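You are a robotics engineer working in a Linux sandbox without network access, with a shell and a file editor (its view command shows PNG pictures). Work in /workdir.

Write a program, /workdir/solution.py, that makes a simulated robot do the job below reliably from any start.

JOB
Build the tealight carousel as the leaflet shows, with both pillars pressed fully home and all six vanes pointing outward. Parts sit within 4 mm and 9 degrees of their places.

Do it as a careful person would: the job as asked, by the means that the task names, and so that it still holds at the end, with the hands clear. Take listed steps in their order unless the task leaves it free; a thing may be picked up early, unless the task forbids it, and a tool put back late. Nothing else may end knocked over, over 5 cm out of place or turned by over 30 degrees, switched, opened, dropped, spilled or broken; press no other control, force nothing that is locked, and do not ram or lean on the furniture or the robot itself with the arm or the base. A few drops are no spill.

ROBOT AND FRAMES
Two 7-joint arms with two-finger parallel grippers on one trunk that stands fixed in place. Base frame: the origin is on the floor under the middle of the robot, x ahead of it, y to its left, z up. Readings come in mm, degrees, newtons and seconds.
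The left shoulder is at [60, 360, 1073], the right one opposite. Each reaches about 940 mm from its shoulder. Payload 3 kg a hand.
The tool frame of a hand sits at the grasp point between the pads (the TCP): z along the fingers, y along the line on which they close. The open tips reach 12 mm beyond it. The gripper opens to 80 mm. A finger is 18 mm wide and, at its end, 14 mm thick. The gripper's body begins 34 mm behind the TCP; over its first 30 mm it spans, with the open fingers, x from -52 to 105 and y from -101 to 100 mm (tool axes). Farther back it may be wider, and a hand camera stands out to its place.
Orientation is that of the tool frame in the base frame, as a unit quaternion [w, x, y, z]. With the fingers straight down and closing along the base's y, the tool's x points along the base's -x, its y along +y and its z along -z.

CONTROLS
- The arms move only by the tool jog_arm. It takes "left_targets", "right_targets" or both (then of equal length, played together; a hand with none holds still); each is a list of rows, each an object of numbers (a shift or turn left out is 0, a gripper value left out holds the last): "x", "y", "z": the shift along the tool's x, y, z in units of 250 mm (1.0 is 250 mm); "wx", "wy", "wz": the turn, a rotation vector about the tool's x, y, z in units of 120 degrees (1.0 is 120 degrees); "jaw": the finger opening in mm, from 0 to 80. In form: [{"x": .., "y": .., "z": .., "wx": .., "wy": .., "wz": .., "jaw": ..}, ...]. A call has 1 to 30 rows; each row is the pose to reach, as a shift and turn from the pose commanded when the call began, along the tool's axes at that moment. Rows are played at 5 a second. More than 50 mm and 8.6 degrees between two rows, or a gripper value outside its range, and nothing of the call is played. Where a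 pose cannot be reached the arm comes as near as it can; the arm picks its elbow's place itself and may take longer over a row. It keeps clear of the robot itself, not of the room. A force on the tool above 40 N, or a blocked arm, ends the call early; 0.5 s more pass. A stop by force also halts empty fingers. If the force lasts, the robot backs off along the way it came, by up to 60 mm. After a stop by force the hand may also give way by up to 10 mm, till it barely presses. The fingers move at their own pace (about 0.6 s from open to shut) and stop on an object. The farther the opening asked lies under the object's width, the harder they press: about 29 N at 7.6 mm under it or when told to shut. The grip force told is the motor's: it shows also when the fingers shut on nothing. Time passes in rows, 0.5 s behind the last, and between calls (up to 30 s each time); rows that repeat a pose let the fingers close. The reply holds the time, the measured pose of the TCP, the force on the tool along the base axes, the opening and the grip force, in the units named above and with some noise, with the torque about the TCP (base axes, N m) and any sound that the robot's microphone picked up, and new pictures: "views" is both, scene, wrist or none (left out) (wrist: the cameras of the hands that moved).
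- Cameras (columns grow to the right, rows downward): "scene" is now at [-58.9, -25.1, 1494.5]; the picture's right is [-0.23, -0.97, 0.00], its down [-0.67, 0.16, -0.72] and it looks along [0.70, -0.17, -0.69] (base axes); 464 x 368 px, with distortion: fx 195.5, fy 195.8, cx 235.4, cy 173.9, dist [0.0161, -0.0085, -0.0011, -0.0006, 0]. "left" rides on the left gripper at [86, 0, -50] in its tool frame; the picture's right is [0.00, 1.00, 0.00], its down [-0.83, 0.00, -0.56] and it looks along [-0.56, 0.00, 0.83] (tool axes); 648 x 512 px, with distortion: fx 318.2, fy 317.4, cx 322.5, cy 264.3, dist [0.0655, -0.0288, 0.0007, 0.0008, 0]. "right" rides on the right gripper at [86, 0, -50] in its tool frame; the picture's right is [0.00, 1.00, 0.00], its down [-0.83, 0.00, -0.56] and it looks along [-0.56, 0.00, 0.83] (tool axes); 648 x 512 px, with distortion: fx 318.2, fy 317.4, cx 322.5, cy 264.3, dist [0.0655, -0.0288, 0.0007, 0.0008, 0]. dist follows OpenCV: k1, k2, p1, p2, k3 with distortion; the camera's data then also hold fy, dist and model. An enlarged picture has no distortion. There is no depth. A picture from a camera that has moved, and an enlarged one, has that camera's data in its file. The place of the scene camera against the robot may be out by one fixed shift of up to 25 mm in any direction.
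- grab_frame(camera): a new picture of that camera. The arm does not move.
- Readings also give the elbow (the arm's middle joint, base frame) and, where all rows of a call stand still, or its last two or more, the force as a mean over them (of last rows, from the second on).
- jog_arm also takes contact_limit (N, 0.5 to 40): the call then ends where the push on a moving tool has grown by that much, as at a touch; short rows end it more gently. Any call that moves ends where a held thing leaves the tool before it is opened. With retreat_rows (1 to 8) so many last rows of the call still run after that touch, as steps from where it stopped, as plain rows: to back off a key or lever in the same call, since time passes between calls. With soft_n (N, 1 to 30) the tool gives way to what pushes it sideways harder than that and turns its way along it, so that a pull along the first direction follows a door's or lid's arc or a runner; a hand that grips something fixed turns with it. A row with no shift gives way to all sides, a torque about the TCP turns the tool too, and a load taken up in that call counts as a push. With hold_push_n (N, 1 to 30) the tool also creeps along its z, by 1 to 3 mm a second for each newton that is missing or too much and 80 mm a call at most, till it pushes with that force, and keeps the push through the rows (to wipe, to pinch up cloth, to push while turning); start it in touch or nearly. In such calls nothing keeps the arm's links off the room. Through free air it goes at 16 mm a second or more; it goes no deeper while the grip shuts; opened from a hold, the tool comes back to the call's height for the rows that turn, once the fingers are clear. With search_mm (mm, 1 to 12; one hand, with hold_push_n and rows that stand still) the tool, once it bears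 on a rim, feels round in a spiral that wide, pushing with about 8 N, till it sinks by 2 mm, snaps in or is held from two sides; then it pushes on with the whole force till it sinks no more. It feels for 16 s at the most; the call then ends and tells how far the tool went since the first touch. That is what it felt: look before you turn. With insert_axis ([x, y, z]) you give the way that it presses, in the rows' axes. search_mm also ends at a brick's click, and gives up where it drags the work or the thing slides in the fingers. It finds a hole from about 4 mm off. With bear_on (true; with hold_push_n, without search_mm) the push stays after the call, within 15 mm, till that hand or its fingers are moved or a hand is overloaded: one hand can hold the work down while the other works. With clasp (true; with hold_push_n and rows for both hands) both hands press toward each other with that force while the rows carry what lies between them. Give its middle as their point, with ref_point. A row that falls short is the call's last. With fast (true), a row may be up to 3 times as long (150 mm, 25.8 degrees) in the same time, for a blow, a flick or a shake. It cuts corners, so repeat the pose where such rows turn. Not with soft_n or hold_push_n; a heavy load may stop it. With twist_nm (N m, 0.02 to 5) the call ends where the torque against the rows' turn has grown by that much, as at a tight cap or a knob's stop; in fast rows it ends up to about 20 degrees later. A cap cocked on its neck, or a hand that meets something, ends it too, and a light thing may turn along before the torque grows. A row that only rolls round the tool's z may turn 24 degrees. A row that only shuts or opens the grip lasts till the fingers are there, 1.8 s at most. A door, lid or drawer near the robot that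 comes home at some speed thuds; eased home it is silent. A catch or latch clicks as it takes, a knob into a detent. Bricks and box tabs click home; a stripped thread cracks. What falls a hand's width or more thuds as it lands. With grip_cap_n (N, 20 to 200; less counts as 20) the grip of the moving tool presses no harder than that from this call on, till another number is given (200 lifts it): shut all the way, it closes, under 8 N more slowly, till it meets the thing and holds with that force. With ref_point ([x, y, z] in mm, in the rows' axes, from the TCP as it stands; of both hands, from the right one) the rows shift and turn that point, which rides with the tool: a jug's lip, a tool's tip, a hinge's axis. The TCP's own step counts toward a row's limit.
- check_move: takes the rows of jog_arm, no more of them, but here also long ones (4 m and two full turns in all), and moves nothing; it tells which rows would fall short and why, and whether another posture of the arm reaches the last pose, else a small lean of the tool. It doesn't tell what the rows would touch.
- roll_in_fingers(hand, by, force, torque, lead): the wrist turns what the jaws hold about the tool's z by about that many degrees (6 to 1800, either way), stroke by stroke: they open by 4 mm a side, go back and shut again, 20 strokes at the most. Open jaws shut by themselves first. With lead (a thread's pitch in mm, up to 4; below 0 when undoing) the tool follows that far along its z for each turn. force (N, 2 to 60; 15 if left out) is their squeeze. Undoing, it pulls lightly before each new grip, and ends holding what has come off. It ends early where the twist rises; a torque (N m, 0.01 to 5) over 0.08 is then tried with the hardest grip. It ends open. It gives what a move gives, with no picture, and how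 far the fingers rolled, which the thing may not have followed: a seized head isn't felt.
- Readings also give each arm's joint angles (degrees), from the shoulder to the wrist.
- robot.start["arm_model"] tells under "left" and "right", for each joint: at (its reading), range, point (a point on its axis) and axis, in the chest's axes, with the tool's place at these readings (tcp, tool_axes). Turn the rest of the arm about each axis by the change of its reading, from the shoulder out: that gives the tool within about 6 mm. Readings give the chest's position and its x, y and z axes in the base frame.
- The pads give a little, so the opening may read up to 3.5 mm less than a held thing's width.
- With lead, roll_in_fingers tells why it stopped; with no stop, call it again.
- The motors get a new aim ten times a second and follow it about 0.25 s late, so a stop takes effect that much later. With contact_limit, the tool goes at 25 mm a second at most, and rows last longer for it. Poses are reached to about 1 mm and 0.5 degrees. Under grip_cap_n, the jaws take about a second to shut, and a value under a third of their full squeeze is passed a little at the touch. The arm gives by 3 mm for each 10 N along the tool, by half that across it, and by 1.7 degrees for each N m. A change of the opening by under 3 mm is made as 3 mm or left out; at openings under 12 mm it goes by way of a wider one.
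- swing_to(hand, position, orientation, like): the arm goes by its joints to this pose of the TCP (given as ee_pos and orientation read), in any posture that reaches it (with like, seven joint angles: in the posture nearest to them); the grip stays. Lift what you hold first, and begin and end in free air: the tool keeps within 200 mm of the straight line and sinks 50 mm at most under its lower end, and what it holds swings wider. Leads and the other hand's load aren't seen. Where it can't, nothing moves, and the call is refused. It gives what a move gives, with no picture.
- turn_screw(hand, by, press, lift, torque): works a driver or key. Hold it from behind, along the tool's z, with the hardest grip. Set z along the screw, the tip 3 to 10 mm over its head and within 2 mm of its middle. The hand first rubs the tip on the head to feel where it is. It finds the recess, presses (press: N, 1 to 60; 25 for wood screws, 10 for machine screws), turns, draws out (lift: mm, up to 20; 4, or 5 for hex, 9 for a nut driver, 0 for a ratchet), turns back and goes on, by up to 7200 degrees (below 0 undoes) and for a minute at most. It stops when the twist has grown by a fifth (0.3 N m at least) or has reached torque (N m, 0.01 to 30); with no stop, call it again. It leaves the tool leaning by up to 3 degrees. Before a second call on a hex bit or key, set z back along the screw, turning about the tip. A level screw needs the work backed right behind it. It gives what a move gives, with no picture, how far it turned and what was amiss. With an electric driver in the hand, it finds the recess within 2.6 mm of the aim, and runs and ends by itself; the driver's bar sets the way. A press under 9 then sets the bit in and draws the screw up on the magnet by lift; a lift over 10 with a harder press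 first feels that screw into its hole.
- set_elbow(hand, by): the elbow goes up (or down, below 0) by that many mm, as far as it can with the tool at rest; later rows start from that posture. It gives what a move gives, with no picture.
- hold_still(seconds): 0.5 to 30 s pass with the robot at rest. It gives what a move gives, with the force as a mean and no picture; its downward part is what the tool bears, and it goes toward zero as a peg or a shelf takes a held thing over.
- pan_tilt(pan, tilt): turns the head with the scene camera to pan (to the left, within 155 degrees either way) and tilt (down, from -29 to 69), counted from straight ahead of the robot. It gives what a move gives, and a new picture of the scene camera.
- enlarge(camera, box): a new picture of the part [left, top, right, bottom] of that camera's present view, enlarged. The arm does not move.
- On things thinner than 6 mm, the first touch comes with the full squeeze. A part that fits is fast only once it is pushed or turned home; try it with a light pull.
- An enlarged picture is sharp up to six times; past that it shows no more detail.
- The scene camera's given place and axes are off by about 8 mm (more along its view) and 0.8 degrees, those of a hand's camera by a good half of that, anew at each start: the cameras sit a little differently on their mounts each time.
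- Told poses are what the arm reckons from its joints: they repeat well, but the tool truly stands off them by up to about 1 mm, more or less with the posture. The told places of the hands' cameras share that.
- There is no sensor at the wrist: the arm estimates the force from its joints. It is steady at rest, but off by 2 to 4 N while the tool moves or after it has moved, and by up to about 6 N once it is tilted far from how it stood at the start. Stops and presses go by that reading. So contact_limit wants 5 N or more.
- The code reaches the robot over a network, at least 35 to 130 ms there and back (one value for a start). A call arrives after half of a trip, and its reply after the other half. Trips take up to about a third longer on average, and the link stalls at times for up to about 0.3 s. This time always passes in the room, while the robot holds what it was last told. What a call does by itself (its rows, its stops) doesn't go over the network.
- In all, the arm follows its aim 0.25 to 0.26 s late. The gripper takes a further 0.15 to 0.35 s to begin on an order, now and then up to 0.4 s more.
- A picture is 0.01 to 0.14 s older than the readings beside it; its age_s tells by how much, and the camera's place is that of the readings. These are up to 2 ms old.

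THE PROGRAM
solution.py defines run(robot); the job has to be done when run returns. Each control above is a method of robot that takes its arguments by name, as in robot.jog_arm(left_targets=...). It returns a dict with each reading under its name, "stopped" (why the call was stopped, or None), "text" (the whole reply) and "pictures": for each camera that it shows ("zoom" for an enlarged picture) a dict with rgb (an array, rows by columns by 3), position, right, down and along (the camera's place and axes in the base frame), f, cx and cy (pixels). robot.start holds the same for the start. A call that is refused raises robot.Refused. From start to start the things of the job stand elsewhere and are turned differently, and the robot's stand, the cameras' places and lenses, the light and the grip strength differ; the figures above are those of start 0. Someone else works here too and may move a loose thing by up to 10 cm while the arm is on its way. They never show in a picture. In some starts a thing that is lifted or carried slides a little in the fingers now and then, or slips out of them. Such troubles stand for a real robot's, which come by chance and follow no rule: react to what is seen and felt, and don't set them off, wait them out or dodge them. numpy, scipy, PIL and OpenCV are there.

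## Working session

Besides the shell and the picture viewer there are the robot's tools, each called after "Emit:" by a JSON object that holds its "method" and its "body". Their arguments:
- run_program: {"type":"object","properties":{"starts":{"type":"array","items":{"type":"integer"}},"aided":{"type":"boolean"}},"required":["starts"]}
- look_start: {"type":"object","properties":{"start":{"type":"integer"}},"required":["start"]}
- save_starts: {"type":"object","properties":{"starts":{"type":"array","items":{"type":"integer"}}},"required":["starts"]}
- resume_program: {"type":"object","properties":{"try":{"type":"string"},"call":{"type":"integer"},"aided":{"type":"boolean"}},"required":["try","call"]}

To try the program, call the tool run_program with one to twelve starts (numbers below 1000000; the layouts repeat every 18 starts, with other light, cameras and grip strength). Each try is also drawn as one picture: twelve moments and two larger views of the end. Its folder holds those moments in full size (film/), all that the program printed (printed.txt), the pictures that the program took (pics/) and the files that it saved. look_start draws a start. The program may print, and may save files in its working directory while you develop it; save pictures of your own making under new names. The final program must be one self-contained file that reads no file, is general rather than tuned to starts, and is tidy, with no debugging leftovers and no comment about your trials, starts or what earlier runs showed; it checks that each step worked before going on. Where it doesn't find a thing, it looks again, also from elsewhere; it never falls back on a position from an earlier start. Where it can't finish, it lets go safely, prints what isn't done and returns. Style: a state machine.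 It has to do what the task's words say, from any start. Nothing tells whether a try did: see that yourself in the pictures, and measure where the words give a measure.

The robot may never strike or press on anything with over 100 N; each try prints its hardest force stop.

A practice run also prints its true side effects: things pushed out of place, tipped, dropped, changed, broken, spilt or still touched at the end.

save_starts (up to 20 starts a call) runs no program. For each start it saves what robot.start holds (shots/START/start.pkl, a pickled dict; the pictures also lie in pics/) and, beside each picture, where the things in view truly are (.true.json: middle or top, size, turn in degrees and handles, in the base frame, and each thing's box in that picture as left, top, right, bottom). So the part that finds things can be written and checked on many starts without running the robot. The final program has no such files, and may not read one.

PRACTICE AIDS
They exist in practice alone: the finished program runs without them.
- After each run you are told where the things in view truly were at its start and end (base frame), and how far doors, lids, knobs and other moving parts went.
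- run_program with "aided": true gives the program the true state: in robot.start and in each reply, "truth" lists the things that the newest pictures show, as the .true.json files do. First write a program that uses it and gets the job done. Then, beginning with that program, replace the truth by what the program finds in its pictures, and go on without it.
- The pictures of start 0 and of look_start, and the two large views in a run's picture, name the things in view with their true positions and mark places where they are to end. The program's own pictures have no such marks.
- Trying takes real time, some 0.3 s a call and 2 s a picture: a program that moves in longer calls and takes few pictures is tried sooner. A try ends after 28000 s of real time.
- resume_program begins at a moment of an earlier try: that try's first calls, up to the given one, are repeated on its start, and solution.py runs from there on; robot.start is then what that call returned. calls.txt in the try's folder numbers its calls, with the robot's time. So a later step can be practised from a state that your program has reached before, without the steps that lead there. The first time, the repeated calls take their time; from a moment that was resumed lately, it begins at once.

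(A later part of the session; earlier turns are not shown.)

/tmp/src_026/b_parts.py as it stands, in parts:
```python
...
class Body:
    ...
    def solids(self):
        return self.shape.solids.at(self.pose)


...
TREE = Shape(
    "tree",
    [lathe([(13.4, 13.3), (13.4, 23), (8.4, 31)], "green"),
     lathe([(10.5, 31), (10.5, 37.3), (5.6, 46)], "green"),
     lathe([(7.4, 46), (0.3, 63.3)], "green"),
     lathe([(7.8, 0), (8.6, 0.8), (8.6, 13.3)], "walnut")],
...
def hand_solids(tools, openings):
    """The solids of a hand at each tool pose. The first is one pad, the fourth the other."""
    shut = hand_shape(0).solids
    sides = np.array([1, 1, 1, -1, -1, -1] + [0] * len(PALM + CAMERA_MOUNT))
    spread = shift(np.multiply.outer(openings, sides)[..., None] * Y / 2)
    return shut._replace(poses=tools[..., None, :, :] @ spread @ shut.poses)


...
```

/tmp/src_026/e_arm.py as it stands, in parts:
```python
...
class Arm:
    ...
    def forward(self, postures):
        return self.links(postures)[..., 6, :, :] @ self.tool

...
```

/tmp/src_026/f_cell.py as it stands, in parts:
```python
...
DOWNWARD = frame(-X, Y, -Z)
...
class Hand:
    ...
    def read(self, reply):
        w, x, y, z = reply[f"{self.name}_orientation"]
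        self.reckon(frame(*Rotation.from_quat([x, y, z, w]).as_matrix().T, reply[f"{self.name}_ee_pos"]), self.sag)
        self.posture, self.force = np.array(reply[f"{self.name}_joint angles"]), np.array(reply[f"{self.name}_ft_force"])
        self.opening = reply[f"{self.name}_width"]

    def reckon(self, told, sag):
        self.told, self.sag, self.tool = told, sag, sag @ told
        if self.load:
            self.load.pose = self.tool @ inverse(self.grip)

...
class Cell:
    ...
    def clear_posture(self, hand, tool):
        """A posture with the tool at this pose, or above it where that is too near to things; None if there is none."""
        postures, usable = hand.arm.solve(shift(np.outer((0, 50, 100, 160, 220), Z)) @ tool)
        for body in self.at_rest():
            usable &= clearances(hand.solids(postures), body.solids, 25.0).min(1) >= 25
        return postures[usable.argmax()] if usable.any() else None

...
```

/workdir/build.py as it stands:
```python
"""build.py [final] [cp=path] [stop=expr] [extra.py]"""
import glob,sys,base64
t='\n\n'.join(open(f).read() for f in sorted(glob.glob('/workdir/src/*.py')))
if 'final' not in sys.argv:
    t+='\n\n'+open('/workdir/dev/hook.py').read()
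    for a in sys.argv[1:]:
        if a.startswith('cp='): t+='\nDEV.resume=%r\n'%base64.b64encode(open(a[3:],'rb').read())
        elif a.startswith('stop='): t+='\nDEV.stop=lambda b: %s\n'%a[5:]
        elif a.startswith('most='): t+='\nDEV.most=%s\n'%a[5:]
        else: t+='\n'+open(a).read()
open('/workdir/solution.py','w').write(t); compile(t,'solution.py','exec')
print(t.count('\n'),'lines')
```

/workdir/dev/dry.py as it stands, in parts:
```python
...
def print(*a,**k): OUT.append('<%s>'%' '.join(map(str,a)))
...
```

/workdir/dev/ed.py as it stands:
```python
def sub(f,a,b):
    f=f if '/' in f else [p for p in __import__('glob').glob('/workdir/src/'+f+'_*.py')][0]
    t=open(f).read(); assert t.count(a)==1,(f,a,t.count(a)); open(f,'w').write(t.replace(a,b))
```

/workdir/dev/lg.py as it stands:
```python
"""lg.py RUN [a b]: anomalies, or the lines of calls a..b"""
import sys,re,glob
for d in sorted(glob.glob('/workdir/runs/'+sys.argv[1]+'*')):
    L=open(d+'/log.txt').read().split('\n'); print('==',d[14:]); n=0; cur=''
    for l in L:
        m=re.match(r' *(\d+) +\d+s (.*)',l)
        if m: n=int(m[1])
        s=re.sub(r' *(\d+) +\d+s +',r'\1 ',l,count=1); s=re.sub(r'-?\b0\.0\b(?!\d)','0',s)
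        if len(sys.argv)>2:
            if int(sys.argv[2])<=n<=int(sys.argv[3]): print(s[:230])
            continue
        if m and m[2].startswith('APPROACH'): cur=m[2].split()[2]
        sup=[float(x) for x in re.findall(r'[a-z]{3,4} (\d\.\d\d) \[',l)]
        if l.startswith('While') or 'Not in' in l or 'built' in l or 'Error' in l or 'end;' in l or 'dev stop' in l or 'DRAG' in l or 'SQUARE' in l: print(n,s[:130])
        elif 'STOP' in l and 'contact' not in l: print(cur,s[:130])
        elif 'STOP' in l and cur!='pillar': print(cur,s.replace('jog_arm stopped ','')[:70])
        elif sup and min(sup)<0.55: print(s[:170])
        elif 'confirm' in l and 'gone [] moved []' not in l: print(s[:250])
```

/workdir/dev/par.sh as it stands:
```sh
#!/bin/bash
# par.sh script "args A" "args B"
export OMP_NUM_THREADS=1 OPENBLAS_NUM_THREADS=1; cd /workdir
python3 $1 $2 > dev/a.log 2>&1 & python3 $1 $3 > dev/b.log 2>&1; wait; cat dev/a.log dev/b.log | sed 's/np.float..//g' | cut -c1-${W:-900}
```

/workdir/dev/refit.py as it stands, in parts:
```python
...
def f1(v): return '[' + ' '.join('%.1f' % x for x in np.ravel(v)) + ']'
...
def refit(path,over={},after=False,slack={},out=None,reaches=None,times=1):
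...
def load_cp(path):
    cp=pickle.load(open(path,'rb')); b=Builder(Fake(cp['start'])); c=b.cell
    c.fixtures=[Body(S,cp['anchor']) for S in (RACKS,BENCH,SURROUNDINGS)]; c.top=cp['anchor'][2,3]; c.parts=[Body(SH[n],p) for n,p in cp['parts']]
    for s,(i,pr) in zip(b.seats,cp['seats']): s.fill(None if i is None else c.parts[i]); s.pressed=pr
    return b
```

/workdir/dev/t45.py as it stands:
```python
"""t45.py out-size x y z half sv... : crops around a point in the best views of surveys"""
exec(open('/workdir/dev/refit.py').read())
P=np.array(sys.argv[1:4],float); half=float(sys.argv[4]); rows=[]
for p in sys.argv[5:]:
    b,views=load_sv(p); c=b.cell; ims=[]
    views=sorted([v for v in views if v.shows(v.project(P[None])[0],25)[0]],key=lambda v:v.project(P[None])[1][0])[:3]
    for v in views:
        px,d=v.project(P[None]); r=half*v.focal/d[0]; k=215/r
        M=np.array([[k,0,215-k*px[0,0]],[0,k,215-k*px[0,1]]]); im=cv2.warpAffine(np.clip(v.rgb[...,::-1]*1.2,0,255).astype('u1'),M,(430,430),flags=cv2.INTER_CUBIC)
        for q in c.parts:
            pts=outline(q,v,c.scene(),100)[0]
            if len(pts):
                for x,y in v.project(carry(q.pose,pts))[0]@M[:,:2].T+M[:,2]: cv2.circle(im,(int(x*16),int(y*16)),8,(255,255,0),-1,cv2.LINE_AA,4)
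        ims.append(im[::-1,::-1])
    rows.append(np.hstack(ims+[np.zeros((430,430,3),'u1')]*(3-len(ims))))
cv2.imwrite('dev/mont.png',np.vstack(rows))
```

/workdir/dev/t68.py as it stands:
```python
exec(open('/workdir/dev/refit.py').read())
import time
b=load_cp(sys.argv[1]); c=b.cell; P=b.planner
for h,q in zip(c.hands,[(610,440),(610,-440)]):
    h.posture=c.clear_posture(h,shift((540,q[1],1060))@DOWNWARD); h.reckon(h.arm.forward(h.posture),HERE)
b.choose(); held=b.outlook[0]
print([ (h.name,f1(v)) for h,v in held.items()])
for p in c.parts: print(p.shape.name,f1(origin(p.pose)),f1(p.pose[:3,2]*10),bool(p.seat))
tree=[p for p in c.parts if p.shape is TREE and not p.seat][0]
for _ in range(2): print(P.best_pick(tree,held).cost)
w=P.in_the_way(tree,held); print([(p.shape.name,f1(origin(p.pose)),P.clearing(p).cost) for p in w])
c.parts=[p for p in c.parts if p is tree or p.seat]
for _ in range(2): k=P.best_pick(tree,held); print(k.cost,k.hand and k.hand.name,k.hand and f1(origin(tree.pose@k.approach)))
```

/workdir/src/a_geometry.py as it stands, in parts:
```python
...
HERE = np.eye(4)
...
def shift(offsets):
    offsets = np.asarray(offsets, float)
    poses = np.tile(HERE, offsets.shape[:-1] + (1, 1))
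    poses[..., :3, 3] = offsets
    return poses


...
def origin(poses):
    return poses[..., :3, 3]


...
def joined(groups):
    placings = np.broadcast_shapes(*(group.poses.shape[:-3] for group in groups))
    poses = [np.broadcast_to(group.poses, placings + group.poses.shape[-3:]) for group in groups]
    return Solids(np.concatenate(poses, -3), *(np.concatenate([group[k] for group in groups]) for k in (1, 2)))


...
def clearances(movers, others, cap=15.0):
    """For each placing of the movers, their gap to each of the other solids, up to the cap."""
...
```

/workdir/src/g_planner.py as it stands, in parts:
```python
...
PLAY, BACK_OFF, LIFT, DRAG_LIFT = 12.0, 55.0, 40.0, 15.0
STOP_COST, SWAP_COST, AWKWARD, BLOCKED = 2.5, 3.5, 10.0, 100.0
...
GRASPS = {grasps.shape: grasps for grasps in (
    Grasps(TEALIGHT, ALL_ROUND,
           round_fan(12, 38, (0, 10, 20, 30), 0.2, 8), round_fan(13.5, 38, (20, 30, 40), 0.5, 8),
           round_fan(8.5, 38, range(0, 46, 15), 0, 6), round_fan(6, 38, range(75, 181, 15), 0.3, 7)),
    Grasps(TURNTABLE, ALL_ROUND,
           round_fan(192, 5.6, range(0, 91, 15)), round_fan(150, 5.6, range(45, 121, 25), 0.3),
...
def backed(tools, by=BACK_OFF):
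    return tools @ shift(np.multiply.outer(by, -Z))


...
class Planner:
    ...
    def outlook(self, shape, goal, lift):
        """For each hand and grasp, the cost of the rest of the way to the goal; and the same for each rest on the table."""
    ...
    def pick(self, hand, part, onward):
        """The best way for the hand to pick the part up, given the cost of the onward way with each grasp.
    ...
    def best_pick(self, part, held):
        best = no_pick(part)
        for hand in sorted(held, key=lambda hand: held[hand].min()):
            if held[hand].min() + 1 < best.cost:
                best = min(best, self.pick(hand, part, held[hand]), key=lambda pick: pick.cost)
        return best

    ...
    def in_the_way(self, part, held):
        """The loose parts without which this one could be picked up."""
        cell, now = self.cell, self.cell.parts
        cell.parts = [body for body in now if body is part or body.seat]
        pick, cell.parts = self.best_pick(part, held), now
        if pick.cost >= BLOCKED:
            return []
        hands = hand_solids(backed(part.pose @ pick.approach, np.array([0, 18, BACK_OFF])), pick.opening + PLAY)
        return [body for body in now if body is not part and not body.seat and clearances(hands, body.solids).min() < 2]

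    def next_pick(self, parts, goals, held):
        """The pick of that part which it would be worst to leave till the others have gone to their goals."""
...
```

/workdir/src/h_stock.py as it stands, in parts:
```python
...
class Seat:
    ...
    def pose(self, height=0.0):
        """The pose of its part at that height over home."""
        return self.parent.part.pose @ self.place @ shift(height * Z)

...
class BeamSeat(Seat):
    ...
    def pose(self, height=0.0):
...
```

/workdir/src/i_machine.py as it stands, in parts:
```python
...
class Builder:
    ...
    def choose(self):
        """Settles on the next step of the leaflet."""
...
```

View /workdir/dev/mont.png

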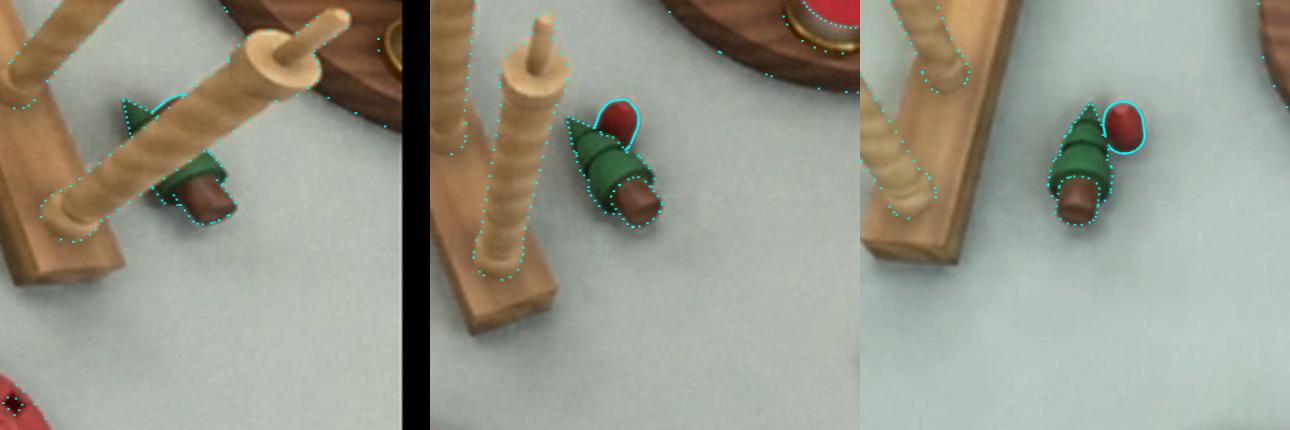

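```bash
cd /workdir && python3 - <<'E'
exec(open('/workdir/dev/ed.py').read())
sub('g','''        cell, now = self.cell, self.cell.parts
        cell.parts = [body for body in now if body is part or body.seat]
        pick, cell.parts = self.best_pick(part, held), now
        if pick.cost >= BLOCKED:
            return []
        hands = hand_solids(backed(part.pose @ pick.approach, np.array([0, 18, BACK_OFF])), pick.opening + PLAY)
        return [body for body in now if body is not part and not body.seat and clearances(hands, body.solids).min() < 2]
''','''        cell, now = self.cell, self.cell.parts
        movable = [body for body in now if body is not part and not body.seat and GRASPS[body.shape].rests]
        cell.parts = [body for body in now if body not in movable]
        pick, cell.parts = self.best_pick(part, held), now
        if pick.cost >= BLOCKED:
            return []
        hands = hand_solids(backed(part.pose @ pick.approach, np.array([0, 18, BACK_OFF])), pick.opening + PLAY)
        return [body for body in movable if clearances(hands, body.solids).min() < 2]
''')
E
python3 dev/t68.py runs/026_start6/cp288.pkl | tail -5; sed -n 1,241p src/b_parts.py
```

```text
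117.75466772950021
117.75515022341544
[]
4.950159504388733 left [707.8 -92.2 760.2]
4.950159504388733 left [707.8 -92.2 760.2]
# ---------------------------------------------------------------------------------------------------------------------
# Models of the parts, of the bench and of the hands
# ---------------------------------------------------------------------------------------------------------------------


class Mark:
    """A closed outline on a face of a lump: the mouth of a chamfered hole, or a patch of colour."""

    def __init__(self, loop, colour, chamfer=0.0, up=1):
        self.colour, self.corners, self.centre = colour, loop, loop.mean(0)
        edges = np.stack([loop, np.roll(loop, -1, 0)], axis=1)
        normal = np.tile(up * Z, (len(loop), 1))
        self.edges, self.must_face, self.must_not_face = edges, normal, -normal
        if chamfer:
            inward = unit(self.centre - edges.mean(1))
            width = length(self.centre - edges.mean(1)).mean()
            mouth = self.centre + (edges - self.centre) * (1 + chamfer / width)
            self.edges = np.concatenate([edges - chamfer * up * Z, mouth])
            self.must_face = np.concatenate([inward + normal, normal])
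            self.must_not_face = np.concatenate([-normal, inward + normal])


def hole(radius, z, centre=(0, 0), chamfer=1.0, up=1):
    return Mark(circle(radius, z, centre, 24), "shade", chamfer, up)


def square_hole(side, pose, chamfer=1.0):
    corners = np.array([(1, 1, 0), (-1, 1, 0), (-1, -1, 0), (1, -1, 0)]) * side / 2
    return Mark(carry(pose, corners), "shade", chamfer)


class Shape:
    """A kind of thing. It is the same after a turn about its z by 360 / symmetry degrees; 0 stands for round.

    usual and fallen list which of its directions may point up while it lies on a level top; racked lists the poses
    that it may have in the racks.
    """

    def __init__(self, name, lumps, marks=(), symmetry=1, usual=(Z,), fallen=(), racked=()):
        self.name, self.lumps, self.marks, self.symmetry, self.racked = name, lumps, marks, symmetry, racked
        self.pieces = [lump for lump in lumps if lump.colour] + list(marks)
        self.colours = np.array([piece.colour for piece in self.pieces])
        self.corners = np.concatenate([lump.corners for lump in lumps])
        self.centre = (self.corners.min(0) + self.corners.max(0)) / 2
        self.radius = length(self.corners - self.centre).max()
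        self.solids = joined([lump.solids for lump in lumps])
        self.usual = [self.grounded(levelled(up)) for up in usual]
        self.fallen = [self.grounded(levelled(up)) for up in fallen]

    def grounded(self, poses):
        return shift(np.multiply.outer(-carry(poses, self.corners)[..., 2].min(-1), Z)) @ poses

    def dots(self):
        """Points spread over the coloured surfaces, by colour."""
        found = {}
        for piece in self.pieces:
            if isinstance(piece, Lump):
                points = piece.skin(self.radius / 14)
                points = points - 0.5 * unit(points - piece.centre)
            else:
                points = piece.centre + np.concatenate([(piece.corners - piece.centre) * k for k in (0.95, 0.5)])
            if piece.colour not in ("shade", "metal"):
                found.setdefault(piece.colour, []).append(points)
        found = {colour: RANDOM.permutation(np.concatenate(points)) for colour, points in found.items()}
        weights = {colour: len(points) ** 0.5 for colour, points in found.items()}
        return {colour: found[colour][:int(64 * w / sum(weights.values()))] for colour, w in weights.items()}


class Body:
    """A thing at a pose. Once built in it knows its seat; while it is held, grip is the tool's pose in its frame."""

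    def __init__(self, shape, pose):
        self.shape, self.pose, self.seat, self.grip = shape, pose, None, None

    @property
    def pivot(self):
        """The frame in which it is apt to shift and turn."""
        return shift(origin(self.pose)) if self.grip is None else self.pose @ self.grip

    @property
    def riders(self):
        """The parts that are built directly on it."""
        return [seat.part for seat in self.seat.children if seat.part] if self.seat else []

    @property
    def markers(self):
        """The riders that show how it is turned."""
        return [rider for rider in self.riders if rider.shape in (TREE, VANE)]

    def move_to(self, pose, but=()):
        """Moves it together with what is built on it."""
        for rider in self.riders:
            if rider not in but:
                rider.move_to(pose @ inverse(self.pose) @ rider.pose, but)
        self.pose = pose

    @property
    def centre(self):
        return carry(self.pose, self.shape.centre)[0]

    @property
    def solids(self):
        return self.shape.solids.at(self.pose)


def tipped(*degrees):
    return [about(Y, a)[:3, 2] for a in degrees]


RACK_TOP = 23.8
BASE_TOP, RING_HEIGHT = 24.3, 5.5
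RINGS = [(x, y) for x in (-40.0, 40.0) for y in (-61.0, 61.0)]
PILLAR_X = 72.0
BASE = Shape(
    "base",
    [lathe([(98, 1), (99.7, 3.8), (99.7, BASE_TOP - 2), (97.4, BASE_TOP)], "walnut", corners=48)]
    + [lathe([(21.7, BASE_TOP), (21.7, BASE_TOP + RING_HEIGHT)], "brass", ring) for ring in RINGS],
    [hole(3, BASE_TOP, (0, 0), 1.5)] + [hole(4.05, BASE_TOP, (x, 0), 1.5) for x in (-PILLAR_X, PILLAR_X)],
    symmetry=2)

CUP_TOP = 14.5
TEALIGHT = Shape(
    "tealight",
    [lathe([(19, 0), (19, CUP_TOP)], "metal"), lathe([(0.7, CUP_TOP), (0.7, 16)], corners=8)],
    [Mark(circle(18.6, CUP_TOP), "red")],
    symmetry=0, fallen=tipped(180, 90))

DISC_TOP, TREE_X, SPINDLE_TOP = 32.5, 30.0, 210.0
TURNTABLE = Shape(
    "turntable",
    [lathe([(43, DISC_TOP - 9), (44, DISC_TOP - 8), (44, DISC_TOP - 1), (43, DISC_TOP)], "white", corners=48),
     lathe([(7, DISC_TOP), (7, 117.7), (3.6, 127)], "wood"),
     lathe([(2.8, 127), (2.8, SPINDLE_TOP - 2.3), (1.5, SPINDLE_TOP)], "brass", corners=16),
     lathe([(1.5, 0), (2.8, 2), (2.8, DISC_TOP - 9)], "brass", corners=16)],
    [hole(9, DISC_TOP, (x, 0), 0.8) for x in (-TREE_X, TREE_X)],
    symmetry=2, usual=tipped(0, 29.3), fallen=tipped(103))

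TREE = Shape(
    "tree",
    [lathe([(13.4, 13.3), (13.4, 23), (8.4, 31)], "green"),
     lathe([(10.5, 31), (10.5, 37.3), (5.6, 46)], "green"),
     lathe([(7.4, 46), (0.3, 63.3)], "green"),
     lathe([(7.8, 0), (8.6, 0.8), (8.6, 13.3)], "walnut")],
    symmetry=0, fallen=tipped(101, 68))

PILLAR_HEIGHT = 128.0
PILLAR = Shape(
    "pillar",
    [lathe([(6.9, 11), (8, 18), (8, 110), (7, 117)], "wood"),
     lathe([(9.5, 0), (9.5, 7.8), (7.7, 11)], "wood"),
     lathe([(7.4, 117), (9.5, 120.3), (9.5, PILLAR_HEIGHT)], "wood"),
     lathe([(3, PILLAR_HEIGHT), (3, 149), (1.7, 150.3)], "wood", corners=16),
     lathe([(2.6, -17.8), (4, -16.4), (4, 0)], "wood", corners=16)],
    symmetry=0, usual=(), fallen=tipped(90), racked=[shift((x, 0, RACK_TOP)) for x in range(-105, 106, 15)])

BEAM_TOP = 10.0
BEAM = Shape(
    "beam",
    [box((-86, 86), (-11, 11), (0, BEAM_TOP), "walnut", bevel=0.9)],
    [hole(3.3, z, (x, 0), 1.8, up) for x in (-PILLAR_X, 0, PILLAR_X) for z, up in ((BEAM_TOP, 1), (0, -1))],
    symmetry=2, fallen=[Y])

FINIAL = Shape("finial", [lathe([(9, 0), (9, 12.9), (8, 18), (3, 26)], "red")], symmetry=0, fallen=tipped(95))

HUB_TOP = 16.0
VANE_SEATS = about(Z, np.arange(0, 360, 60.0)) @ shift((22, 0, HUB_TOP))
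HUB = Shape(
    "hub",
    [lathe([(28, 0), (29, 1), (29, HUB_TOP - 1), (28, HUB_TOP)], "red", corners=48),
     lathe([(8, HUB_TOP), (8, 34), (4, 40)], "red")],
    [square_hole(5.2, seat) for seat in VANE_SEATS],
    symmetry=6, fallen=tipped(135))

VANE_DROOP = 3.5
BLADE = shift((0, 0, 6.25)) @ about(X, 28.0)
# Turned over like this, a vane differs only by its peg.
VANE_FLIP = BLADE @ about(X, 180.0) @ inverse(BLADE)
BLADE_EDGE = [(29, 10.1), (82.5, 18.6), (87.2, 16.5), (89.7, 12.2)]
VANE = Shape(
    "vane",
    [Lump(np.array([(x, s * y, z) for x, y in BLADE_EDGE for s in (-1, 1) for z in (-0.9, 0.9)]), "wood", BLADE),
     box((-3.7, 31.7), (-3.4, 3.4), (0, 12.6), "wood"),
     box((-2.35, 2.35), (-2.35, 2.35), (-13, 0), "wood")],
    usual=[(0.14, -0.99, 0.1), (-0.19, -0.46, 0.87), (-0.12, 0.47, -0.88)],
    fallen=[(0, 0.73, -0.69), (0, -0.88, 0.47)],
    racked=[shift((x, -385, RACK_TOP)) @ about(Z, yaw) @ about(Y, VANE_DROOP)
            for x in range(-175, 86, 13) for yaw in (-90.0, 90.0)])

# What stands fixed on the bench and around it, counted from the middle of the pillar rack's underside.
RACKS = Shape("racks", [
    box((-124.6, 124.6), (-17.6, 17.6), (0, RACK_TOP), "wood"),
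    box((-194, 104), (-396.3, -373.7), (0, RACK_TOP), "wood"),
    box((-120.2, 105.2), (163.1, 206.9), (0, 33), "wood")])
FRONT = -250.0
BENCH = Shape("bench", [box((FRONT, 500), (-622, 1200), (-40, 0))])
LEAFLET = shift((143, 0, 0)) @ about(Y, 30.0)
SURROUNDINGS = Shape("surroundings", [
    box((-900, 500), (-700, -622), (-700, 900)),
    box((-1200, -405), (-700, -562), (335, 420)),
    box((330, 500), (-700, 1200), (0, 900)),
    box((0, 40), (-432, -10), (0, 330), pose=LEAFLET),
    box((0, 40), (189, 620), (0, 400), pose=LEAFLET),
    *(lathe([(radius, 33), (radius, top)], centre=(x, 185), corners=12)
      for x, radius, top in ((-100, 8, 58), (-42, 13, 81), (16, 12, 89), (77, 16.5, 127))),
    box((-85, 125), (255, 1200), (0, 110)),
    box((-205, -115), (250, 1200), (0, 35))])

PAD_TIP = 12.0
PALM = [box((-20, 20), (-101, 101), (-105, -34)),
        box((-53, -20), (-16, 16), (-78, -44)),
        lathe([(44, -270), (44, -105)], corners=16),
        box((-25, 25), (-92, 60), (-150, -105))]
CAMERA_MOUNT = [box((73, 107), (-14, 14), (-78, -45)),
                box((-35, 35), (-8, 8), (-7, 7), pose=shift((50, 0, -82)) @ about(Y, -24.0))]


def finger(side, opening):
    pose = about(Z, 90.0 - 90 * side) @ shift((0, opening / 2, 0))
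    return [box((-9.2, 9.2), (-PAD_TIP, 5.5), (0, 14), pose=pose @ about(X, -90.0), rounding=4.5),
            box((-10, 10), (-4, 4), (-11, 11), pose=pose @ shift((0, 16, -14)) @ about(X, 30.0)),
            box((-10.5, 10.5), (9, 26), (-34, -22), pose=pose)]


@functools.cache
def hand_shape(opening, camera=True):
    return Shape("hand", finger(1, opening) + finger(-1, opening) + PALM + CAMERA_MOUNT * camera)


def hand_solids(tools, openings):
    """The solids of a hand at each tool pose. The first is one pad, the fourth the other."""
    shut = hand_shape(0).solids
    sides = np.array([1, 1, 1, -1, -1, -1] + [0] * len(PALM + CAMERA_MOUNT))
    spread = shift(np.multiply.outer(openings, sides)[..., None] * Y / 2)
    return shut._replace(poses=tools[..., None, :, :] @ spread @ shut.poses)


PAD_EDGE = [(9.2, -5), (9.2, 5.6), (8.1, 10.1), (5.6, PAD_TIP)]
OPEN_PADS = Shape("pads", [
    Lump(np.array([(s * x, y, z) for x, z in PAD_EDGE for s in (-1, 1) for y in (40, 48.9)]), "black", about(Z, side))
    for side in (0.0, 180.0)])
```

```bash
cd /workdir && cat > dev/t69.py <<'E'
exec(open('/workdir/dev/refit.py').read())
import time
b=load_cp(sys.argv[1]); c=b.cell; P=b.planner
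for h,q in zip(c.hands,[(610,440),(610,-440)]):
    h.posture=c.clear_posture(h,shift((540,q[1],1060))@DOWNWARD); h.reckon(h.arm.forward(h.posture),HERE)
b.choose(); held=b.outlook[0]
RANDOM=np.random.default_rng(int(sys.argv[2]))
tree=max((p for p in c.parts if p.shape is TREE),key=lambda p:p.pose[0,3]); print(f1(origin(tree.pose)),f1(origin(c.fixtures[0].pose)))
for _ in range(6):
    t=time.time(); k=P.best_pick(tree,held)
    if k.cost==np.inf: print('none'); continue
    tool=tree.pose@k.approach; S=c.fixtures[2].solids
    g=clearances(joined([hand_solids(tool[None],np.array([k.opening+PLAY])),k.hand.arm.solids(k.posture[None])]),S,30.)[0]
    print('cost %.1f'%k.cost,k.hand.name,k.width,f1(origin(tool)),'z',f1(tool[:3,2]*10),'x',f1(tool[:3,0]*10),'skew',f1(k.skew),'q',f1(k.posture),'gaps',f1(g[3:10]),'%.0fs'%(time.time()-t),flush=True)
E
W=300 dev/par.sh dev/t69.py "runs/026_start6/cp194.pkl 1" "runs/026_start6/cp194.pkl 2"; python3 dev/t45.py 909 101 775 110 runs/026_start6/sv031.pkl
```

```text
[909.0 100.1 740.4] [795.0 -26.1 740.2]
cost 14.9 left 21.0 [904.0 99.8 781.9] z [6.4 1.3 -7.6] x [5.2 -8.0 3.1] skew [37.4 0.0 0.0] q [19.7 83.4 -4.0 36.5 -35.4 28.8 -183.6] gaps [30.0 30.0 30.0 26.6 17.6 1.8 30.0] 1s
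cost 15.6 left 21.0 [903.9 99.9 782.1] z [6.5 1.2 -7.5] x [5.0 -8.1 3.1] skew [38.3 0.0 0.0] q [19.7 82.6 -4.3 38.1 -36.9 27.2 -182.9] gaps [30.0 30.0 28.0 24.2 16.9 1.7 30.0] 1s
cost 15.9 left 21.0 [903.9 100.0 782.2] z [6.6 1.2 -7.4] x [5.0 -8.1 3.1] skew [38.5 0.0 0.0] q [19.6 82.3 -4.4 38.9 -37.4 26.4 -182.4] gaps [30.0 30.0 26.0 23.1 16.5 1.3 30.0] 1s
cost 15.5 left 21.0 [904.1 99.8 782.0] z [6.4 1.3 -7.5] x [5.0 -8.2 2.9] skew [38.1 0.0 0.0] q [19.7 83.5 -3.9 36.1 -35.9 29.1 -185.2] gaps [30.0 30.0 30.0 26.7 18.1 2.1 30.0] 1s
cost 15.3 left 21.0 [904.1 99.8 781.9] z [6.4 1.3 -7.5] x [5.1 -8.1 2.9] skew [38.0 0.0 0.0] q [19.8 83.6 -3.9 36.1 -35.9 29.1 -184.8] gaps [30.0 30.0 30.0 26.6 18.0 2.4 30.0] 1s
cost 114.8 left 21.0 [904.9 100.9 781.0] z [5.6 -0.8 -8.2] x [-2.7 9.2 -2.7] skew [31.2 0.0 0.0] q [18.2 82.4 -2.3 39.1 -9.3 24.6 -43.1] gaps [30.0 30.0 30.0 24.5 9.4 0.1 10.9] 1s
[909.0 100.1 740.4] [795.0 -26.1 740.2]
cost 114.8 left 21.0 [904.7 101.5 783.0] z [5.6 -0.8 -8.2] x [-2.7 9.2 -2.7] skew [31.1 0.0 0.0] q [18.1 81.7 -2.2 40.0 -9.2 24.5 -43.2] gaps [30.0 30.0 30.0 26.9 9.6 0.2 12.4] 1s
cost 15.9 left 21.0 [903.9 99.9 782.2] z [6.5 1.3 -7.5] x [5.0 -8.2 3.0] skew [38.5 0.0 0.0] q [19.7 82.8 -4.1 37.8 -36.9 27.7 -183.9] gaps [30.0 30.0 29.0 24.9 17.3 2.0 30.0] 1s
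cost 15.1 left 21.0 [904.0 99.9 782.4] z [6.4 1.3 -7.6] x [5.2 -8.0 3.0] skew [37.2 0.0 0.0] q [19.7 83.4 -3.9 36.3 -35.1 29.2 -184.0] gaps [30.0 30.0 30.0 27.5 17.7 2.1 30.0] 1s
cost 114.6 left 21.0 [904.7 100.9 781.0] z [5.9 -0.8 -8.0] x [-2.5 9.3 -2.7] skew [33.3 0.0 0.0] q [18.4 81.3 -3.0 41.9 -10.5 21.2 -42.8] gaps [30.0 30.0 30.0 20.0 9.8 0.7 5.9] 1s
cost 15.9 left 21.0 [903.9 100.1 782.4] z [6.5 1.2 -7.5] x [5.0 -8.1 3.1] skew [38.2 0.0 0.0] q [19.6 82.4 -4.1 38.5 -36.8 26.9 -183.2] gaps [30.0 30.0 28.1 24.3 16.7 1.7 30.0] 1s
cost 15.7 left 21.0 [904.0 99.7 782.0] z [6.5 1.4 -7.5] x [5.0 -8.2 2.8] skew [38.4 0.0 0.0] q [19.9 83.6 -4.1 36.1 -36.4 29.3 -184.7] gaps [30.0 30.0 30.0 26.7 18.2 2.4 30.0] 1s
```

View /workdir/dev/mont.png

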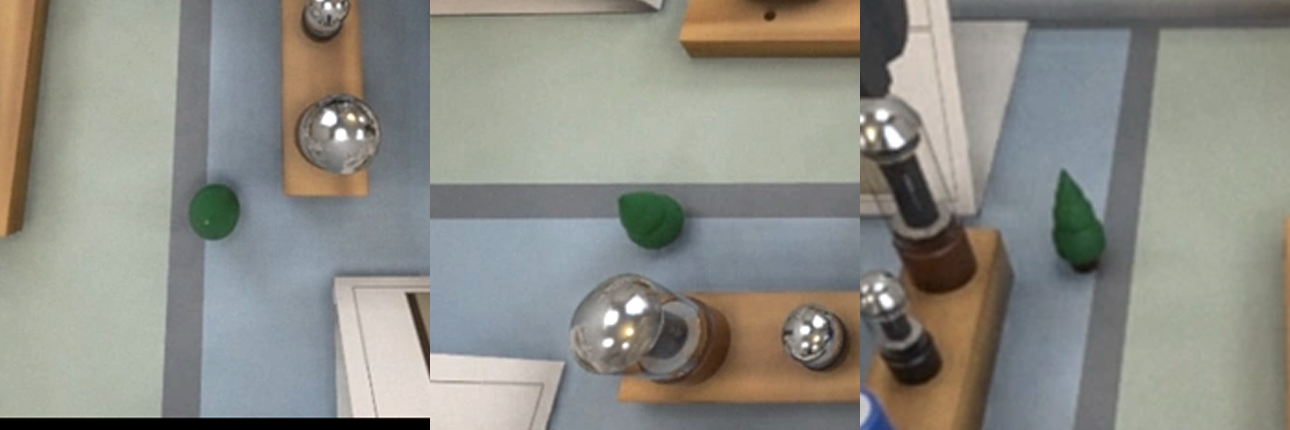

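```bash
cd /workdir && grep -h -A6 "APPROACH left tree" runs/025_start6/log.txt | grep -v "sag\|LEG" | cut -c1-200; grep -h "APPROACH.* tree" runs/02[456]*/log.txt | awk '{print}' | cut -c1-150 | awk -F'skew' '{split($2,a," "); gsub(/\[/,"",a[1]); if (a[1]>12||a[1]<-12) print}'; python3 build.py cp=runs/026_start6/cp194.pkl most=3 'stop=b.seats[7].part is not None and b.seats[6].part is not None'; grep -n "def leaflet" -A28 src/h_stock.py src/f_cell.py | head -60
```

```text
204  300s APPROACH left tree cost 12.1 at [905.0 101.6 795.5] tilt 32 w 14.8 skew [-25.3 -0.0 -0.0] part tilt 0
211  317s    m029 tree 0.77 [0.8 -0.7 0.2 0.5 -0.2 0.0] drift 
214  325s    slide left off [-0.5 0.8 -4.5 0.1 0.2 -0.1] F [0.4 -0.7 4.3] [0.4 -0.8 -0.9]
216  326s    m030 tree 0.62 [0.0 -0.0 0.0 0.0 -0.0 -0.0] drift 
216  326s PUT_DOWN left cost 6.4 opening 12.2
301  446s APPROACH right tree cost 1.5 at [674.0 45.6 781.0] tilt 20 w 21.0 skew [-0.0 0.0 0.0] part tilt 0
214  334s APPROACH right tree cost 1.9 at [683.7 104.7 781.2] tilt 20 w 21.0 skew [-0.0 -0.0 -0.0] part tilt 0
195  289s APPROACH left tree cost 4.8 at [811.4 73.1 780.8] tilt 10 w 21.0 skew [-0.0 0.0 -0.0] part tilt 0
219  336s APPROACH right tree cost 1.4 at [568.7 9.3 780.7] tilt 20 w 21.0 skew [-0.0 -0.0 0.0] part tilt 0
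270  418s APPROACH right tree cost 1.5 at [606.4 -111.0 779.5] tilt 20 w 21.0 skew [-0.0 -0.0 -0.0] part tilt 0
207  291s APPROACH right tree cost 3.2 at [884.4 -64.5 779.3] tilt 51 w 21.0 skew [2.1 0.0 -0.0] part tilt 0
259  385s APPROACH right tree cost 1.6 at [685.6 75.1 781.3] tilt 20 w 21.0 skew [-0.0 -0.0 -0.0] part tilt 0
256  399s APPROACH right tree cost 1.5 at [666.1 82.1 781.8] tilt 20 w 21.0 skew [-0.0 0.0 0.0] part tilt 0
219  335s APPROACH right tree cost 1.4 at [632.5 2.4 780.7] tilt 20 w 21.0 skew [-0.0 0.0 0.0] part tilt 0
267  410s APPROACH right tree cost 1.4 at [600.9 -90.9 779.8] tilt 20 w 21.0 skew [-0.0 -0.0 0.0] part tilt 0
276  427s APPROACH right tree cost 1.4 at [604.7 -85.5 780.4] tilt 21 w 21.0 skew [-0.0 -0.0 0.0] part tilt 1
312  475s APPROACH right tree cost 1.5 at [586.0 96.0 780.4] tilt 30 w 21.0 skew [-0.0 -0.0 -0.0] part tilt 0
209  310s APPROACH left tree cost 5.8 at [851.9 59.7 780.0] tilt 26 w 21.0 skew [9.5 0.0 0.0] part tilt 0
234  357s APPROACH right tree cost 1.8 at [683.6 33.7 779.4] tilt 40 w 21.0 skew [-0.0 0.0 0.0] part tilt 0
313  475s APPROACH right tree cost 1.4 at [593.8 -68.2 780.2] tilt 20 w 21.0 skew [-0.0 0.0 0.0] part tilt 0
316  503s APPROACH right tree cost 1.5 at [595.9 -18.1 780.2] tilt 20 w 21.0 skew [-0.0 0.0 0.0] part tilt 0
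351  561s APPROACH right tree cost 1.5 at [638.8 -57.4 780.6] tilt 29 w 21.0 skew [-0.0 0.0 0.0] part tilt 1
676  911s APPROACH right tree cost 1.4 at [639.3 -76.2 780.6] tilt 20 w 21.0 skew [-0.0 0.0 0.0] part tilt 0
291  458s APPROACH right tree cost 1.4 at [657.8 -136.6 779.9] tilt 20 w 21.0 skew [-0.0 -0.0 -0.0] part tilt 0
216  335s APPROACH left tree cost 5.4 at [839.4 41.2 780.2] tilt 31 w 21.0 skew [4.7 -0.0 -0.0] part tilt 0
240  387s APPROACH right tree cost 1.8 at [774.4 -94.9 781.0] tilt 20 w 21.0 skew [-0.0 0.0 0.0] part tilt 0
291  473s APPROACH right tree cost 1.4 at [611.5 -95.9 780.7] tilt 20 w 21.0 skew [-0.0 -0.0 -0.0] part tilt 0
225  345s APPROACH right tree cost 2.6 at [746.0 69.3 780.9] tilt 25 w 21.0 skew [-10.8 0.0 -0.0] part tilt 0
262  382s APPROACH left tree cost 5.8 at [852.1 59.7 780.2] tilt 25 w 21.0 skew [9.3 -0.0 0.0] part tilt 0
383  615s APPROACH right tree cost 1.5 at [640.4 75.9 780.7] tilt 20 w 21.0 skew [-0.0 0.0 0.0] part tilt 0
225  345s APPROACH left tree cost 3.1 at [777.1 71.5 779.7] tilt 35 w 21.0 skew [-0.9 -0.0 -0.0] part tilt 0
247  386s APPROACH right tree cost 1.5 at [609.6 43.3 780.7] tilt 20 w 21.0 skew [-0.0 -0.0 -0.0] part tilt 0
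221  345s APPROACH right tree cost 1.4 at [568.5 9.2 780.8] tilt 20 w 21.0 skew [-0.0 -0.0 -0.0] part tilt 0
233  372s APPROACH right tree cost 1.8 at [774.8 -95.0 781.0] tilt 20 w 21.0 skew [-0.0 0.0 0.0] part tilt 0
187  282s APPROACH left tree cost 8.1 at [883.8 63.8 780.9] tilt 33 w 21.0 skew [21.0 -0.0 -0.0] part tilt 0
2657 lines
src/h_stock.py:90:def leaflet():
src/h_stock.py-91-    base = Seat(BASE)
src/h_stock.py-92-    tealights = [Seat(TEALIGHT, base, shift((*ring, BASE_TOP + RING_HEIGHT - RING_DEPTH)), RING_DEPTH) for ring in RINGS]
src/h_stock.py-93-    turntable = Seat(TURNTABLE, base, shift((BASE_TOP - PIN_DEPTH) * Z) @ about(Z, 90.0), PIN_DEPTH)
src/h_stock.py-94-    trees = [Seat(TREE, turntable, shift((x, 0, DISC_TOP - TRUNK_DEPTH)), TRUNK_DEPTH) for x in (-TREE_X, TREE_X)]
src/h_stock.py-95-    pillars = [Seat(PILLAR, base, shift((x, 0, BASE_TOP)), -PILLAR.corners[:, 2].min()) for x in (-PILLAR_X, PILLAR_X)]
src/h_stock.py-96-    beam = BeamSeat(base, turntable, pillars)
src/h_stock.py-97-    finials = [Seat(FINIAL, pillar, shift((PILLAR_HEIGHT + BEAM_TOP) * Z), PIN_HEIGHT - BEAM_TOP) for pillar in pillars]
src/h_stock.py-98-    hub = HubSeat(HUB, turntable, shift((SPINDLE_TOP - SPINDLE_DEPTH) * Z), SPINDLE_DEPTH)
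src/h_stock.py-99-    vanes = [Seat(VANE, hub, place, -VANE.corners[:, 2].min()) for place in VANE_SEATS]
src/h_stock.py-100-    return [base, *tealights, turntable, *trees, *pillars, beam, *finials, hub, *vanes]
src/h_stock.py-101-
src/h_stock.py-102-
src/h_stock.py-103-# ---------------------------------------------------------------------------------------------------------------------
src/h_stock.py-104-# Taking stock: where everything is
src/h_stock.py-105-# ---------------------------------------------------------------------------------------------------------------------
src/h_stock.py-106-
src/h_stock.py-107-USUAL_TOP = 740.0
src/h_stock.py-108-IN_REACH = np.array([(530, -660), (980, 200.0)])
src/h_stock.py-109-SURE, SEEN = 0.8, 0.53
src/h_stock.py-110-
src/h_stock.py-111-# How far a thing may be from where it is thought to be.
src/h_stock.py-112-RESTING, LET_GO = (3, 3, 0.8, 2, 2, 6), (1.5, 1.5, 1.5, 4, 4, 4)
src/h_stock.py-113-IN_FINGERS, ASKEW_IN_FINGERS = (1.5, 0.4, 1.5, 0.7, 6, 0.7), (2, 1, 2, 5, 6, 3)
src/h_stock.py-114-BUILT_IN = {BASE: (1.5, 1.5, 0.4, 0.1, 0.1, 1), TURNTABLE: (1, 1, 0.5, 1, 1, 5), PILLAR: (1, 1, 0.5, 0.4, 0.4, 0.01),
src/h_stock.py-115-            HUB: (1.5, 1.5, 0.8, 2, 2, 5)}
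src/h_stock.py-116-
src/h_stock.py-117-# Hand, place of the tool, its turn and its lean: first counted from the robot, then from the racks.
src/h_stock.py-118-FIRST_LOOKS = [("left", (640, 180, 1050), 0, 0), ("right", (630, -160, 1050), 0, 0),
```

Emit:
{"method": "resume_program", "body": {"try": "026_start6", "call": 194}}

```text
start 6: the program ran to its end; ended at 499 s after 116 calls; force stops 0; side effects: none; picture: runs/027_start6/film.png
truly, at the start (base frame, mm): carousel base middle [811.0, -263.0, 755.0], turned -91.0 degrees; scented tealight middle [668.0, -266.0, 748.0], turned -57.0 degrees; scented tealight middle [599.0, 112.0, 748.0], turned 157.0 degrees; scented tealight middle [646.0, -79.0, 748.0], turned -17.0 degrees; scented tealight middle [649.0, -195.0, 748.0], turned -76.0 degrees; finial middle [737.0, -104.0, 753.0], turned -166.0 degrees; fir tree middle [909.0, 101.0, 772.0], turned 63.0 degrees; finial middle [562.0, -49.0, 753.0], turned 53.0 degrees; fir tree middle [748.0, 69.0, 772.0], turned 39.0 degrees; turntable middle [859.0, -107.0, 833.0], turned 131.0 degrees; cross beam middle [595.0, -241.0, 745.0], turned -88.0 degrees; rotor hub middle [612.0, 34.0, 760.0], turned -174.0 degrees; vane middle [620.0, -454.0, 764.0], turned -90.0 degrees; vane middle [671.0, -509.0, 750.0], turned -103.0 degrees; vane middle [724.0, -454.0, 764.0], turned -90.0 degrees; vane middle [636.0, -367.0, 750.0], turned -30.0 degrees
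truly, at the end (base frame, mm): carousel base middle [811.0, -263.0, 755.0], turned -91.0 degrees; scented tealight middle [873.0, -224.0, 772.0], turned -70.0 degrees; scented tealight middle [751.0, -222.0, 772.0], turned 126.0 degrees; scented tealight middle [871.0, -305.0, 772.0], turned -101.0 degrees; scented tealight middle [749.0, -302.0, 772.0], turned -83.0 degrees; finial middle [737.0, -104.0, 753.0], turned -166.0 degrees; fir tree middle [781.0, -263.0, 802.0], turned -155.0 degrees; finial middle [562.0, -49.0, 753.0], turned 53.0 degrees; fir tree middle [841.0, -264.0, 802.0], turned -152.0 degrees; turntable middle [811.0, -263.0, 849.0], turned 89.0 degrees; cross beam middle [595.0, -241.0, 745.0], turned -88.0 degrees; rotor hub middle [612.0, 34.0, 760.0], turned -174.0 degrees; vane middle [620.0, -454.0, 764.0], turned -90.0 degrees; vane middle [671.0, -509.0, 750.0], turned -103.0 degrees; vane middle [724.0, -454.0, 764.0], turned -90.0 degrees; vane middle [636.0, -367.0, 750.0], turned -30.0 degrees
310 end; real 245 s, cpu 28 s, mishaps 0
```

```bash
cd /workdir && python3 dev/lg.py 027_start6 | grep -v "sag\|LEG\|mend" | cut -c1-200 | head -50
```

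```text
== 027_start6
tree 262 STOP in row 12 (left hand): contact
310 310 dev stop
310 end; real 245 s, cpu 28 s, mishaps 0
```

```bash
cd /workdir && python3 dev/lg.py 027_start6 194 310 | grep -v "sag\|LEG\|mend" | cut -c1-200 | head -50; cat dev/mont.py
```

```text
== 027_start6
195 APPROACH right tree cost 2.7 at [746.1 69.6 781.0] tilt 25 w 21.0 skew [-8.5 0 0] part tilt 0
206 m026 tree 0.89 [-0.5 0.9 0.6 0.7 0.4 0.5] drift 
209 slide right off [-0.4 -0.3 -1.4 0 0.1 0] F [-0.2 -0.1 1.6] [-1.1 1.1 -1.1]
211 m027 tree 0.82 [0 0.6 0.4 3.7 1.0 -0.1] drift 
211 INSERT right cost 1.2 opening 19.8
222 m028 turn 0.95 [0.1 0.1 0.3 -0.4 -0.2 -0.2] | tree 0.86 [-0.3 0 0.5 0.2 -1.2 -0.1] misfit [2.2 31.8 1.1] drift [-0.2 0.1 -0.2]
226 m029 turn 0.93 [0 -0.1 0.2 -0.1 -0.1 0.2] | tree 0.87 [0 0 0 0 -0.5 0] misfit [0.6 10.3 0.5] drift [-0.2 0.1 -0.2]
227 slide right off [-0.1 -0.2 0.8 0.2 0.1 -0.3] F [-0.9 1.5 -0.7] [-0.9 0.3 1.5]
232 m030 turn 0.93 [0 0 0.2 0 -1.3 0.3] | tree 0.94 [-0.3 0.1 0.2 0.6 -1.3 0.2] misfit [0.2 0.7 0.7] drift [-0.3 -0.1 -0.2]
232 SPIN 
238 m031 turn 0.90 [0.6 -0.1 0.1 0 0 0.4] drift 
245 m032 turn 0.87 [-1.1 -0.2 0.2 -0.7 0.2 -0.5] drift 
245 APPROACH left tree cost 15.4 at [904.1 99.8 781.7] tilt 41 w 21.0 skew [38.0 0 0] part tilt 0
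251 m033 tree 0.87 [-0.7 0 0.4 -1.4 0.4 0.2] drift 
256 m034 tree 0.78 [0.8 -1.9 0.9 -10.7 0.1 0] drift 
256 PUT_DOWN left cost 6.7 opening 20.2
261 m035 tree 0.85 [-0.3 0 0.1 0.2 0.4 0.1] drift 
262 STOP jog_arm stopped in row 12 (left hand): contact
262 slide left off [-0.4 0.2 3.2 0.4 0.3 -0.2] F [-0.4 -0.4 -0.5] [0.9 0.2 2.5]
264 APPROACH right tree cost 1.5 at [652.1 -127.2 780.8] tilt 20 w 21.0 skew [0 0 0] part tilt 0
274 m036 tree 0.80 [-0.9 1.6 0.2 -0.2 0.2 0.1] drift 
279 m037 tree 0.83 [0.2 0 0.1 -0.5 1.1 -0.2] drift 
279 INSERT right cost 0.8 opening 19.8
292 m038 turn 0.94 [0.1 0 0.3 0.5 1.7 -0.4] | tree 0.77 [-0.3 0 0.3 -0.1 0 0] misfit [1.5 30.8 2.2] drift [-0.4 0.1 0]
293 slide right off [-0.4 0.9 0.5 -0.1 -0.1 0.1] F [-1.0 0.3 -0.7] [-1.2 -0.2 0]
296 m039 turn 0.89 [0 0 -0.3 0 -0.2 0.7] | tree 0.78 [1.7 0 -1.4 0 -1.0 0] misfit [1.2 10.3 1.0] drift [-0.4 0 -0.3]
300 m040 turn 0.89 [0.1 0.2 -0.1 0 0 -0.2] | tree 0.77 [0.2 0 -0.1 0 -0.1 0] misfit [0.9 10.3 0.3] drift [-0.3 0.1 -0.3]
304 m041 turn 0.89 [0.1 0 -0.1 0.1 -0.1 0.3] | tree 0.77 [-0.1 0 0.1 0 0.1 0] misfit [0.2 9.5 0.1] drift [-0.3 0 -0.3]
305 slide right off [-0.2 0.2 0.4 -0.4 0.2 -0.1] F [0.4 0.6 -0.1] [-1.6 1.1 1.4]
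310 m042 turn 0.91 [-0.1 -0.1 -0.1 0 -1.2 0.1] | tree 0.88 [-0.1 0.2 0.2 0.4 -0.9 0] misfit [0.4 0.9 0.4] drift [-0.6 -0.2 -0.3]
310 dev stop
end; real 245 s, cpu 28 s, mishaps 0

"""mont.py RUN out w m1 m2 ..: montage of overlays"""
import sys,cv2,numpy as np
run,w=sys.argv[1],int(sys.argv[2]); ims=[]
for m in sys.argv[3:]:
    side=m[-1] if m[-1] in 'ab' else ''
    im=cv2.imread(f'/workdir/runs/{run}/m{int(m.rstrip("ab")):03d}.jpg')
    parts=[im[:,i:i+648] for i in range(0,im.shape[1],648)]
    ims+=[cv2.resize(p,(w,w*512//648),interpolation=cv2.INTER_AREA) for i,p in enumerate(parts) if not side or i=='ab'.index(side)]
n=max(1,1300//w)
while len(ims)%n and len(ims)>n: ims.append(0*ims[0])
cv2.imwrite('/workdir/dev/mont.png',np.vstack([np.hstack(ims[i:i+n]) for i in range(0,len(ims),n)]))
```

```bash
cd /workdir && ls runs/026_start12/cp*; python3 dev/lg.py 026_start12 880 1100 | grep -v "sag\|LEG\|mend" | cut -c1-200 | tail -32; python3 build.py cp=runs/026_start12/cp894.pkl most=3
```

```text
runs/026_start12/cp032.pkl
runs/026_start12/cp064.pkl
runs/026_start12/cp096.pkl
runs/026_start12/cp130.pkl
runs/026_start12/cp162.pkl
runs/026_start12/cp205.pkl
runs/026_start12/cp225.pkl
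runs/026_start12/cp247.pkl
runs/026_start12/cp282.pkl
runs/026_start12/cp295.pkl
runs/026_start12/cp327.pkl
runs/026_start12/cp360.pkl
runs/026_start12/cp371.pkl
runs/026_start12/cp401.pkl
runs/026_start12/cp412.pkl
runs/026_start12/cp429.pkl
runs/026_start12/cp472.pkl
runs/026_start12/cp509.pkl
runs/026_start12/cp542.pkl
runs/026_start12/cp574.pkl
runs/026_start12/cp645.pkl
runs/026_start12/cp709.pkl
runs/026_start12/cp760.pkl
runs/026_start12/cp789.pkl
runs/026_start12/cp823.pkl
runs/026_start12/cp859.pkl
runs/026_start12/cp894.pkl
runs/026_start12/cp907.pkl
runs/026_start12/cp940.pkl
== 026_start12
894 confirm: gone [] moved [('hub', '[1.4 2.1 -0.3 -0.1 0.1 -0.3]'), ('vane', '[1.5 2.1 -0.1 0.5 0.5 0.5]'), ('vane', '[1.1 2.3 0.1 0.1 0.8 0.1]'), ('vane', '[1.7 2.7 -0.5 -0.4 -0.1 0.4]'), ('vane', '
894 parts 20 seated 20 top 740.0 [795.5 25.0 740.0]
894 SPIN 
900 m126 hub 0.73 [-0.1 0.2 0.1 0.2 -0.1 0.7] drift 
901 slide right off [-1.0 0.5 -1.2 0 0 0.1] F [-0.4 -1.1 0.6] [-1.5 -0.9 2.1]
907 m127 hub 0.77 [-0.6 0.1 -0.1 0 -0.2 -0.1] drift 
907 SURVEY 
940 confirm: gone [] moved []
940 parts 20 seated 20 top 740.0 [795.5 25.0 740.0]
940 FINISH 
The carousel is built.
943 base [823.7 -162.6 755.3] tilt 0.4 yaw -90.3
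943 turntable [825.1 -161.3 848.8] tilt 1.1 yaw -176.8
943 hub [826.5 -159.6 958.3] tilt 1.6 yaw -150.0
end; real 1394 s, cpu 251 s, mishaps 0

2655 lines
```

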